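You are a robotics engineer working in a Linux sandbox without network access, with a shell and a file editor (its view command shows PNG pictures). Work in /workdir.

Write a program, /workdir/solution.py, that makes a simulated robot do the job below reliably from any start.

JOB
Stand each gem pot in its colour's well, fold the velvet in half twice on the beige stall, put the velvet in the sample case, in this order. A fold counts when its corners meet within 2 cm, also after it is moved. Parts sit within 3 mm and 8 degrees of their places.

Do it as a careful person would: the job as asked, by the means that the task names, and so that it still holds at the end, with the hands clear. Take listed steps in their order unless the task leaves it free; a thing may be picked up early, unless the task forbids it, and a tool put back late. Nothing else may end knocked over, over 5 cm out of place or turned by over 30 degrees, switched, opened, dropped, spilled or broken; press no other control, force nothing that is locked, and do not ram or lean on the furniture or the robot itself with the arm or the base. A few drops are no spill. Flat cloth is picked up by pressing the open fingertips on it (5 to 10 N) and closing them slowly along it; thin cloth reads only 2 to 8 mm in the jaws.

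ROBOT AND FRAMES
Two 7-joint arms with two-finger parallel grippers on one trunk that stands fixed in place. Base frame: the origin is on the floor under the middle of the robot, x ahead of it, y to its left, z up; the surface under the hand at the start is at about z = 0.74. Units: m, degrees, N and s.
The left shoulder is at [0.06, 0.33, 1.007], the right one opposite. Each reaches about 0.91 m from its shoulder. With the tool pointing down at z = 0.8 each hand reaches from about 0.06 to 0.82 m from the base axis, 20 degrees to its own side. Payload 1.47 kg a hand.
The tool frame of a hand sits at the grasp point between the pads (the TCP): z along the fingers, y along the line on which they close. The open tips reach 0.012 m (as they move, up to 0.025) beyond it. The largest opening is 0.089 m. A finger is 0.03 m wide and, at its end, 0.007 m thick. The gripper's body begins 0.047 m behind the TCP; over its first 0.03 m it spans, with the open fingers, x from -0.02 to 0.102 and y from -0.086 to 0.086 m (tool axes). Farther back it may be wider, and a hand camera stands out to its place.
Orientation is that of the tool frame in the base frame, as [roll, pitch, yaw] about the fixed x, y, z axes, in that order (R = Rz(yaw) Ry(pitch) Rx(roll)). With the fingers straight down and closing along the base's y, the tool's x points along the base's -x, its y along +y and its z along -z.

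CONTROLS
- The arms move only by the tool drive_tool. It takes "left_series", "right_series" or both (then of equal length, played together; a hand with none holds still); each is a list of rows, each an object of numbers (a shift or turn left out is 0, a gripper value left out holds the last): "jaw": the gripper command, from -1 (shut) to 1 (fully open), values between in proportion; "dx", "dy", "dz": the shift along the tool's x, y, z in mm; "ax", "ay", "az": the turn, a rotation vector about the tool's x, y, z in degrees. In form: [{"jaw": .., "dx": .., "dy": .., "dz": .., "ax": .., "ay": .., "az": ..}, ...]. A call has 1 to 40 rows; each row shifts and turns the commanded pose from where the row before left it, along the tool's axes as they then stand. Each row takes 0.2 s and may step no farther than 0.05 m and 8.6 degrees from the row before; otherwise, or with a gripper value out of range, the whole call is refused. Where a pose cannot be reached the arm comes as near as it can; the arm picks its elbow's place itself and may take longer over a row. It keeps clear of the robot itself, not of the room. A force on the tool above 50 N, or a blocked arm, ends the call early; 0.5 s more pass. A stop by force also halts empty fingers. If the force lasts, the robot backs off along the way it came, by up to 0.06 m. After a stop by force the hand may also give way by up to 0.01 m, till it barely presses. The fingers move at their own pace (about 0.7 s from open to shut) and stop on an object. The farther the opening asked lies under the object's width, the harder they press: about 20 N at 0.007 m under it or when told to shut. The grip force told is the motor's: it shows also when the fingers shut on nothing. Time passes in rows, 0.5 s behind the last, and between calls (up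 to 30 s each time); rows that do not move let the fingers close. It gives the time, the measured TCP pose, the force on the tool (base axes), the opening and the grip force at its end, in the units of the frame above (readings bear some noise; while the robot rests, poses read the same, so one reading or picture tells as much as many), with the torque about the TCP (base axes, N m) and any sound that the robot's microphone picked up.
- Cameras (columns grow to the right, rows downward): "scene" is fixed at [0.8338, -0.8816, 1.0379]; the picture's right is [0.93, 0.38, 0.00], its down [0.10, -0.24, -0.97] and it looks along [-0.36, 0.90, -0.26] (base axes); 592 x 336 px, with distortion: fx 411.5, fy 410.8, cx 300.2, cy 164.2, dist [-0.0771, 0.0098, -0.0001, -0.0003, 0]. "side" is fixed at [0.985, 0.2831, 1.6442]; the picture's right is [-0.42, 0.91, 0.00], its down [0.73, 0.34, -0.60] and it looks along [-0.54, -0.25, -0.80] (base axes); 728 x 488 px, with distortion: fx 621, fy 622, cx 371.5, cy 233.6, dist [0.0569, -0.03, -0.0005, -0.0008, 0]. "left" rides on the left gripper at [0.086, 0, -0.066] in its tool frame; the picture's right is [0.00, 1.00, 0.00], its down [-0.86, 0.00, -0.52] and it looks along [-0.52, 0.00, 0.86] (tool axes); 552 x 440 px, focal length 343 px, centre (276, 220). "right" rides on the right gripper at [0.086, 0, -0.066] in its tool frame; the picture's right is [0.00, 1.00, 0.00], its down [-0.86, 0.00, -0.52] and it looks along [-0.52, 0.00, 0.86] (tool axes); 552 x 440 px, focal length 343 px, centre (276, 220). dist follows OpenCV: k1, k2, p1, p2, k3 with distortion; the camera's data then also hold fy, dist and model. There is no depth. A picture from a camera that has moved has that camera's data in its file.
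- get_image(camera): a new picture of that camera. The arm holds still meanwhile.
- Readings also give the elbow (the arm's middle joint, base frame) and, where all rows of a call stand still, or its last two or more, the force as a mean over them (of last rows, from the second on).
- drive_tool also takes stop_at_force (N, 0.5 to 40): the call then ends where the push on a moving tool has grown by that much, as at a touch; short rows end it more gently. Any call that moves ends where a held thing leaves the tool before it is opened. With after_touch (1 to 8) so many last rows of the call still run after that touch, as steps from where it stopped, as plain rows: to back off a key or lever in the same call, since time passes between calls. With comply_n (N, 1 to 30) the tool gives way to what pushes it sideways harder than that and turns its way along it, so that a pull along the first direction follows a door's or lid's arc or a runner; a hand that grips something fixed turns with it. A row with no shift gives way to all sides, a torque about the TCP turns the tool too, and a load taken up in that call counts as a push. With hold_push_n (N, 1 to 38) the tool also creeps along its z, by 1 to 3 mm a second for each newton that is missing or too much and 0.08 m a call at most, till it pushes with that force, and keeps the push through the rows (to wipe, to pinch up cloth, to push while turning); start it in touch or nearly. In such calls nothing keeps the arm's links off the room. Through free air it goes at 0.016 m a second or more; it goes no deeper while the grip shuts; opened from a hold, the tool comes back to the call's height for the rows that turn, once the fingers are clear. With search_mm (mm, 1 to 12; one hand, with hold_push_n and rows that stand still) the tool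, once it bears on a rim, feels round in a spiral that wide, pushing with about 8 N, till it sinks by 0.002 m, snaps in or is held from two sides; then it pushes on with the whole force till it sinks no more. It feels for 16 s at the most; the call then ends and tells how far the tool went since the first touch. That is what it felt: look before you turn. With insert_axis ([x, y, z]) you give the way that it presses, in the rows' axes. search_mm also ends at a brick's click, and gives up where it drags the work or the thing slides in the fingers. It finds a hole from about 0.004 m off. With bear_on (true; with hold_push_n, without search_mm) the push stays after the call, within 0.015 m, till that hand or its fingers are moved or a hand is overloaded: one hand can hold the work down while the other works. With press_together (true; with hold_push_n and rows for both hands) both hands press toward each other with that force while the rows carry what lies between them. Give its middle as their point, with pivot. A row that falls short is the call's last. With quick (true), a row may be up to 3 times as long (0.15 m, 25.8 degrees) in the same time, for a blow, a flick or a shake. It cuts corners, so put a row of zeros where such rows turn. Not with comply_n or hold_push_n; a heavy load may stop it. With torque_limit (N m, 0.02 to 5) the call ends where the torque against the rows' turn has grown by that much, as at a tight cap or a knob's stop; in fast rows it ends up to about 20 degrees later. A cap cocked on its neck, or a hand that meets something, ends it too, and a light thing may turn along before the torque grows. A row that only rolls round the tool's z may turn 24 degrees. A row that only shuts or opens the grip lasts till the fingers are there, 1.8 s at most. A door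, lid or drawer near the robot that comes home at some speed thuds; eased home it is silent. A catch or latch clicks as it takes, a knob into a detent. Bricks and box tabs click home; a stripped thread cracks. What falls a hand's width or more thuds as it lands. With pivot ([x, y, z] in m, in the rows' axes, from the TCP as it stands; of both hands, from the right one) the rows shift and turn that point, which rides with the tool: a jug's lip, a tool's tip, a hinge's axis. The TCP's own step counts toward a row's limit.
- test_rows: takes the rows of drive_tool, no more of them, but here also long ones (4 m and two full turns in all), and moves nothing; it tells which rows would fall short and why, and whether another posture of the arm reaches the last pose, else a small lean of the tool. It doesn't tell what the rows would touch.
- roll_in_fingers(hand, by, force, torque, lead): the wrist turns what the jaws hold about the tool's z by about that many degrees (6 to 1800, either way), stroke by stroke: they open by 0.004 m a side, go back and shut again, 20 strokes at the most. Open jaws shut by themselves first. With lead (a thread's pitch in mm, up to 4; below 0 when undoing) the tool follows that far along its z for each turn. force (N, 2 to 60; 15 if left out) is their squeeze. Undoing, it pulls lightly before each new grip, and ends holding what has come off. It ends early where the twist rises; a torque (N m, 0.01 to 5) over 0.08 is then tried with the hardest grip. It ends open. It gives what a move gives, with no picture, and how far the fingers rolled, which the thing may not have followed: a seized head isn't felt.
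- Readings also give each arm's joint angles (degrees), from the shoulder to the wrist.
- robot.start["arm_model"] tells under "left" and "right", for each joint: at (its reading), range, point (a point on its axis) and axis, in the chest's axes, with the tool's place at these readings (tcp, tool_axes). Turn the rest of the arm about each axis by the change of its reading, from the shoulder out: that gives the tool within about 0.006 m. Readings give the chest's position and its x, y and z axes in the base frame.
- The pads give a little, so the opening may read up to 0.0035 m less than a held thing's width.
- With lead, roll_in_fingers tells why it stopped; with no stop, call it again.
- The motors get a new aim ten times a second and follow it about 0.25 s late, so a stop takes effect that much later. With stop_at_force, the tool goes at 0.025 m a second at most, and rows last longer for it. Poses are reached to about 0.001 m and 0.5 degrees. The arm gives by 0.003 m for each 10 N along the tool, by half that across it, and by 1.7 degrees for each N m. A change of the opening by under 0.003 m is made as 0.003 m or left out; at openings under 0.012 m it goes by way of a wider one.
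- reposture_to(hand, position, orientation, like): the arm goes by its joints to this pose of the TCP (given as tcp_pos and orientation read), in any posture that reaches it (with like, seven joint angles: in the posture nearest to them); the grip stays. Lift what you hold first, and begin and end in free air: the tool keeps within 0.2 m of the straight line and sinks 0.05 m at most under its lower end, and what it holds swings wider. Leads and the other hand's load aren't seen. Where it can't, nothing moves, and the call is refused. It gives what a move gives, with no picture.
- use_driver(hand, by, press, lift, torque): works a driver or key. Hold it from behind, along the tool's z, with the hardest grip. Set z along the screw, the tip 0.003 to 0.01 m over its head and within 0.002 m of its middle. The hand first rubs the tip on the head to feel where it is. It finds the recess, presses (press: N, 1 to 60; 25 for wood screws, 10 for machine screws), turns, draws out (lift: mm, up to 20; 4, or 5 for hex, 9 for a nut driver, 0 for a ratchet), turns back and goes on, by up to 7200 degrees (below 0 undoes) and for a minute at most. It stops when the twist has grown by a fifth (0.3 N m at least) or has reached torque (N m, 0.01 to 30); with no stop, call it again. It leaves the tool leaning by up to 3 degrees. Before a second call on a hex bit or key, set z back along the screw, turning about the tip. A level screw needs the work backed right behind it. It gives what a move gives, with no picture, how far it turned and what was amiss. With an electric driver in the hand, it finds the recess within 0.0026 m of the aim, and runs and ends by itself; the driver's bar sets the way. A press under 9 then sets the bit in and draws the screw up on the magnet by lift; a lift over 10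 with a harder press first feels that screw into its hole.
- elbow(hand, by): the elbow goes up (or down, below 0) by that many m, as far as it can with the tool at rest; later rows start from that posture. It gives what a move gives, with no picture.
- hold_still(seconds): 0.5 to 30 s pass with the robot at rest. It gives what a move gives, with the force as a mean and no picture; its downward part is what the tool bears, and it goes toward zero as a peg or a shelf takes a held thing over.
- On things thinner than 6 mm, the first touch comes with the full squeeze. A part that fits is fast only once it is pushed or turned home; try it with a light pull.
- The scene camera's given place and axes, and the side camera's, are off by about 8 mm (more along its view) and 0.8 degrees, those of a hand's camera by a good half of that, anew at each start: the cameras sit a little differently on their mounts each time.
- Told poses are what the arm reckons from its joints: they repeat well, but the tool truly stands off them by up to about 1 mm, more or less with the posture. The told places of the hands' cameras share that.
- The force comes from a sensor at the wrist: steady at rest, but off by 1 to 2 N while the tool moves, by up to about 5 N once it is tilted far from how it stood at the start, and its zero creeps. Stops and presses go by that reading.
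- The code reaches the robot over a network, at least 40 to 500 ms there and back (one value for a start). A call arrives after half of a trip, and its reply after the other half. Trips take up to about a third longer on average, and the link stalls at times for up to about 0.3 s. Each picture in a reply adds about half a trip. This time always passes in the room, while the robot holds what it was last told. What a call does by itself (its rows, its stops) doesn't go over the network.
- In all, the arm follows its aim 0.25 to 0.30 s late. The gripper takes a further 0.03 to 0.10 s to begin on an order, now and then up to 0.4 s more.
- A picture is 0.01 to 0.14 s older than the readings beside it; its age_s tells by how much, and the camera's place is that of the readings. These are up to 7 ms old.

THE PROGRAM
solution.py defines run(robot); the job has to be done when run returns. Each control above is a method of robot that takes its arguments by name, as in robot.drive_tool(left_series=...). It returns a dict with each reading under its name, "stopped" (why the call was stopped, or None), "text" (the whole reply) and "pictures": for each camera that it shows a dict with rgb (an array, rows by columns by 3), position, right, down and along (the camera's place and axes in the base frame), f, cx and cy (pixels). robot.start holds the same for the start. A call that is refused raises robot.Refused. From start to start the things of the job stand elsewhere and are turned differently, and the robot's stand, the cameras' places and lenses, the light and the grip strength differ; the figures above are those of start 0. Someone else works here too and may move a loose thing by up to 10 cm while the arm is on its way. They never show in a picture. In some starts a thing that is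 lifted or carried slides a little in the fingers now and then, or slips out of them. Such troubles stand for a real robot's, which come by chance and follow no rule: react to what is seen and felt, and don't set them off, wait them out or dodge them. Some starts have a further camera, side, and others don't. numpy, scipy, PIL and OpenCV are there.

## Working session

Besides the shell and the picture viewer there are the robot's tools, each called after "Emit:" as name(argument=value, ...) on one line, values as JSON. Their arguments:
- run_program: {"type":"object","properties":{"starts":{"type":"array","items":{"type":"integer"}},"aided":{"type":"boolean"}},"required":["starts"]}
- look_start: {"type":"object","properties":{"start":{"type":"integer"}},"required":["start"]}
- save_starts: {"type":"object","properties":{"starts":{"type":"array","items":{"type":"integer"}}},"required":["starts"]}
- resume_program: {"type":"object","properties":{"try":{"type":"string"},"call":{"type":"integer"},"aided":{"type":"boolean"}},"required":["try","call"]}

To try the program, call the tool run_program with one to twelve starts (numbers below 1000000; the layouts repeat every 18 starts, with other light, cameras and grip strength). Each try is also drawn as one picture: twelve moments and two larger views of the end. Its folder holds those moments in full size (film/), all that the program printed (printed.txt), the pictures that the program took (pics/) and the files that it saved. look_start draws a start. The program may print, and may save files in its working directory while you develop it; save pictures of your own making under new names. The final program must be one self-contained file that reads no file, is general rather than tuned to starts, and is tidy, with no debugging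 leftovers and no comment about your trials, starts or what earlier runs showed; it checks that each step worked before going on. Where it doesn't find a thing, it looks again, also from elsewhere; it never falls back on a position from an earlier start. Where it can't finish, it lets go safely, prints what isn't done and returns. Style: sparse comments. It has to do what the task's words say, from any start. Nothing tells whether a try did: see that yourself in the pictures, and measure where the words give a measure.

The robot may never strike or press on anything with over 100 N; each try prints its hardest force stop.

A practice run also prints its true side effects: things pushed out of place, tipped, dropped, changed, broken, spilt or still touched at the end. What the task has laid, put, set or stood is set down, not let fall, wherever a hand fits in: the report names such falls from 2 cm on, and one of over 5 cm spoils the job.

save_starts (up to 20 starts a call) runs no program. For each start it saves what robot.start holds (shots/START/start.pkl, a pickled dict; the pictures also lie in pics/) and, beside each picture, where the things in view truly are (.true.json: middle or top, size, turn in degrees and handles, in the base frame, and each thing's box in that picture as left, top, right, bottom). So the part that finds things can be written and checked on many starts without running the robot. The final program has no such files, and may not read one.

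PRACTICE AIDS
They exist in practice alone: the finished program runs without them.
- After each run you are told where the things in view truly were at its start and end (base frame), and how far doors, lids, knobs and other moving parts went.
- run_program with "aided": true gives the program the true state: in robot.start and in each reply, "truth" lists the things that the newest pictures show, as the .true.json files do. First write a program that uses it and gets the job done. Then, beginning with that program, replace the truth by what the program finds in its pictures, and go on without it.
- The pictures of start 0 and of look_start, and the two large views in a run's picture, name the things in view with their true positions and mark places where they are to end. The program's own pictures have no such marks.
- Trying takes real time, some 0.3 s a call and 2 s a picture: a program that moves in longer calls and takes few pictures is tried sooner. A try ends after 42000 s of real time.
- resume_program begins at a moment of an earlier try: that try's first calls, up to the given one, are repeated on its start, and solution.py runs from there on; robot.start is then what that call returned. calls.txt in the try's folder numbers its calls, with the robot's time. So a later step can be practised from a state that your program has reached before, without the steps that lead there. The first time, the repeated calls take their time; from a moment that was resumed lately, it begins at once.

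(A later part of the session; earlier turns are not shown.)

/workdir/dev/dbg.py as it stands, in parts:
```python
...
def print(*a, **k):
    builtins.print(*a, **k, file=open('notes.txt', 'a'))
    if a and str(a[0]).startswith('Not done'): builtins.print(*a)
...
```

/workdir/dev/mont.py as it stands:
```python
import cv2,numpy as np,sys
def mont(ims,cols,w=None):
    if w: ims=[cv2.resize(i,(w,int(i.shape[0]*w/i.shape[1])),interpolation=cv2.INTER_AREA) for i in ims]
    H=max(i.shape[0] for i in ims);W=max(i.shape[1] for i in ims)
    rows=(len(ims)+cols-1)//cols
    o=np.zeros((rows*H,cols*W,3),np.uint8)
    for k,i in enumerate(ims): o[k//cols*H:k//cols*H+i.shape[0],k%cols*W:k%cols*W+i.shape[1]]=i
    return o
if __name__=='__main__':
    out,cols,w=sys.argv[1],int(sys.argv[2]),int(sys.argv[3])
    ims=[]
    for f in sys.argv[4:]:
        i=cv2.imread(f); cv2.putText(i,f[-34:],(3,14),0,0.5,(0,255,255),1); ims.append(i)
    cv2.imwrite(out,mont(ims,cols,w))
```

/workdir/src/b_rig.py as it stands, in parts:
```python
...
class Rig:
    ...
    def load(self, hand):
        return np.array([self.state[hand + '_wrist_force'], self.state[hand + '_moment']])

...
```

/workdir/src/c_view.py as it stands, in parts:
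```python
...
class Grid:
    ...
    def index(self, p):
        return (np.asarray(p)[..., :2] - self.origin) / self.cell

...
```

```bash
cd /workdir; python3 - <<'E'
import json, numpy as np
for r,a,b in (('079_start5076',89,113),('080_start3013',75,100),('080_start3015',109,133),('080_start3019',111,134),('080_start3022',110,134),('079_start3010',98,124),('079_start5076',51,70),('079_start5076',148,165),('079_start3001',115,133),('079_start3006',128,145),('079_start3006',145,165),('079_start3006',165,181),('080_start3017',32,53),('080_start3023',94,114),('079_start3002',89,109)):
    p,q=(np.array(json.load(open(f'runs/{r}/pics/{k:03d}_right.json'))['position']) for k in (a,b))
    import glob
    n=[f for f in sorted(glob.glob(f'runs/{r}/pics/*.json')) if '/000_' not in f].index(f'runs/{r}/pics/{a:03d}_right.json')
    L=[l.split() for l in open(f'runs/{r}/calls.txt') if l[0].isdigit()]
    i=[j for j,l in enumerate(L) if l[3]=='get_image'][n]
    print(r,a,((q-p)*1000).round(),np.diff([float(l[1]) for l in L[i:i+8]]).round(1))
E
python3 dev/mont.py /tmp/m.png 4 480 runs/080_start3015/pics/109_right.png $(ls runs/080_start3015/pics/1[23]*_right.png | sed -n 3p) runs/080_start3012/pics/108_right.png $(ls runs/080_start3012/pics/12*_right.png | tail -1) runs/079_start3004/pics/103_right.png $(ls runs/079_start3004/pics/12*_right.png | head -2 | tail -1) runs/079_start3001/pics/070_right.png $(ls runs/079_start3001/pics/08*_right.png | tail -1)
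```

```text
079_start5076 89 [-67.  58.   0.] [4.  2.5 1.3 1.2 1.  1.4 0.1]
080_start3013 75 [-27. -76.  -1.] [4.1 1.9 1.6 1.4 2.  1.8 0.2]
080_start3015 109 [-84.   0.  -0.] [3.9 2.1 1.4 1.3 1.  1.4 0.1]
080_start3019 111 [ 90. -30.  -0.] [4.  2.1 1.2 1.3 1.1 1.5 0.1]
080_start3022 110 [116.  83.  18.] [4.4 2.1 1.6 1.5 1.2 1.7 0.6]
079_start3010 98 [-54.  40.  -0.] [4.3 1.1 1.1 2.1 1.7 1.5 1.4]
079_start5076 51 [5. 2. 0.] [3.9 2.  1.5 1.2 1.  1.  1.4]
079_start5076 148 [  23. -138.   -0.] [3.9 1.9 2.8 1.2 1.  1.8 1.4]
079_start3001 115 [-3. -1. -0.] [4.  1.8 1.5 1.2 1.1 1.  1.5]
079_start3006 128 [-3. -2.  0.] [3.8 1.9 1.2 1.3 1.  1.7 2.3]
079_start3006 145 [46. 73.  0.] [0.8 0.9 1.3 0.1 2.5 0.  2.4]
079_start3006 165 [  -4. -111.    0.] [3.9 1.5 2.3 1.2 1.  1.7 2.2]
080_start3017 32 [-62. -62.  -0.] [0.9 0.9 1.2 0.1 2.5 0.1 2.4]
080_start3023 94 [ -6. -64.   0.] [0.8 1.  1.2 0.1 2.6 0.  2.5]
079_start3002 89 [-57. -72.   0.] [1.  1.  1.1 0.1 2.5 0.1 2.5]
```

View /tmp/m.png

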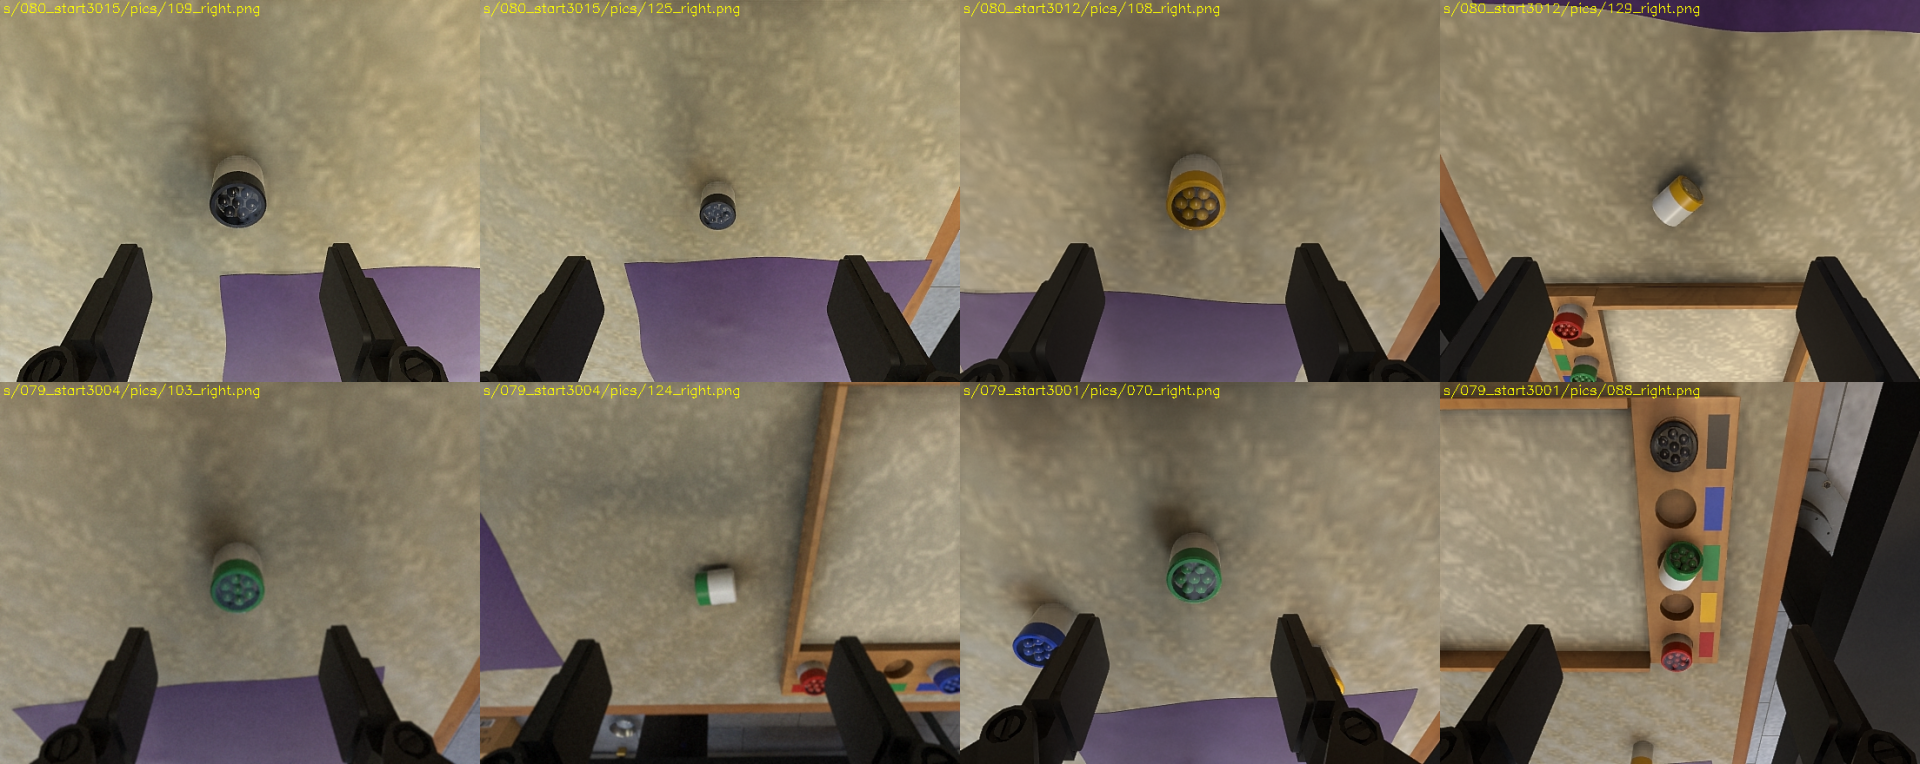

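```bash
cd /workdir; cmp solution.py dev/final_079.py && cmp solution.py runs/079_start3001/solution.py && echo "identical to the tested file"; grep -n "open(\|truth\|#D\|#F\|pickle\|print(" solution.py; grep -n "#" solution.py; grep -n "^import\|^from" solution.py; tail -18 solution.py
```

```text
identical to the tested file
1481:        print(f'Not done: {", ".join(todo)} ({why}).')
28:# ---------------------------------------------------------------- geometry
79:# ---------------------------------------------------------------- moving
289:# ---------------------------------------------------------------- cameras
457:# ---------------------------------------------------------------- finding things
809:# ---------------------------------------------------------------- the stall
893:# ---------------------------------------------------------------- the pots
898:    FINGER = ((0, 0.008), (-0.007, 0.014), (-0.02, 0.015))  # thickness, from the tip back
1174:# ---------------------------------------------------------------- the velvet
1405:        # The hand leans ahead to the last: the bend at its tips keeps the loose corners from drooping.
1467:# ---------------------------------------------------------------- the job
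2:import contextlib
3:import itertools
5:import cv2
6:import numpy as np
7:from scipy import ndimage
8:from scipy.optimize import least_squares, linear_sum_assignment
9:from scipy.spatial.transform import Rotation as Rot


# ---------------------------------------------------------------- the job

def run(robot):
    rig = Rig(robot)
    todo = ['standing the gem pots in their wells', 'the first fold', 'the second fold', 'putting the velvet in the case']
    try:
        stall = Stall(rig)
        Pots(stall).run()
        del todo[0]
        velvet = Velvet(stall)
        for step in (velvet.fold_once, velvet.fold_again, velvet.put_in_case):
            step()
            del todo[0]
    except (Trouble, robot.Refused) as why:
        print(f'Not done: {", ".join(todo)} ({why}).')
    rig.withdraw()
```

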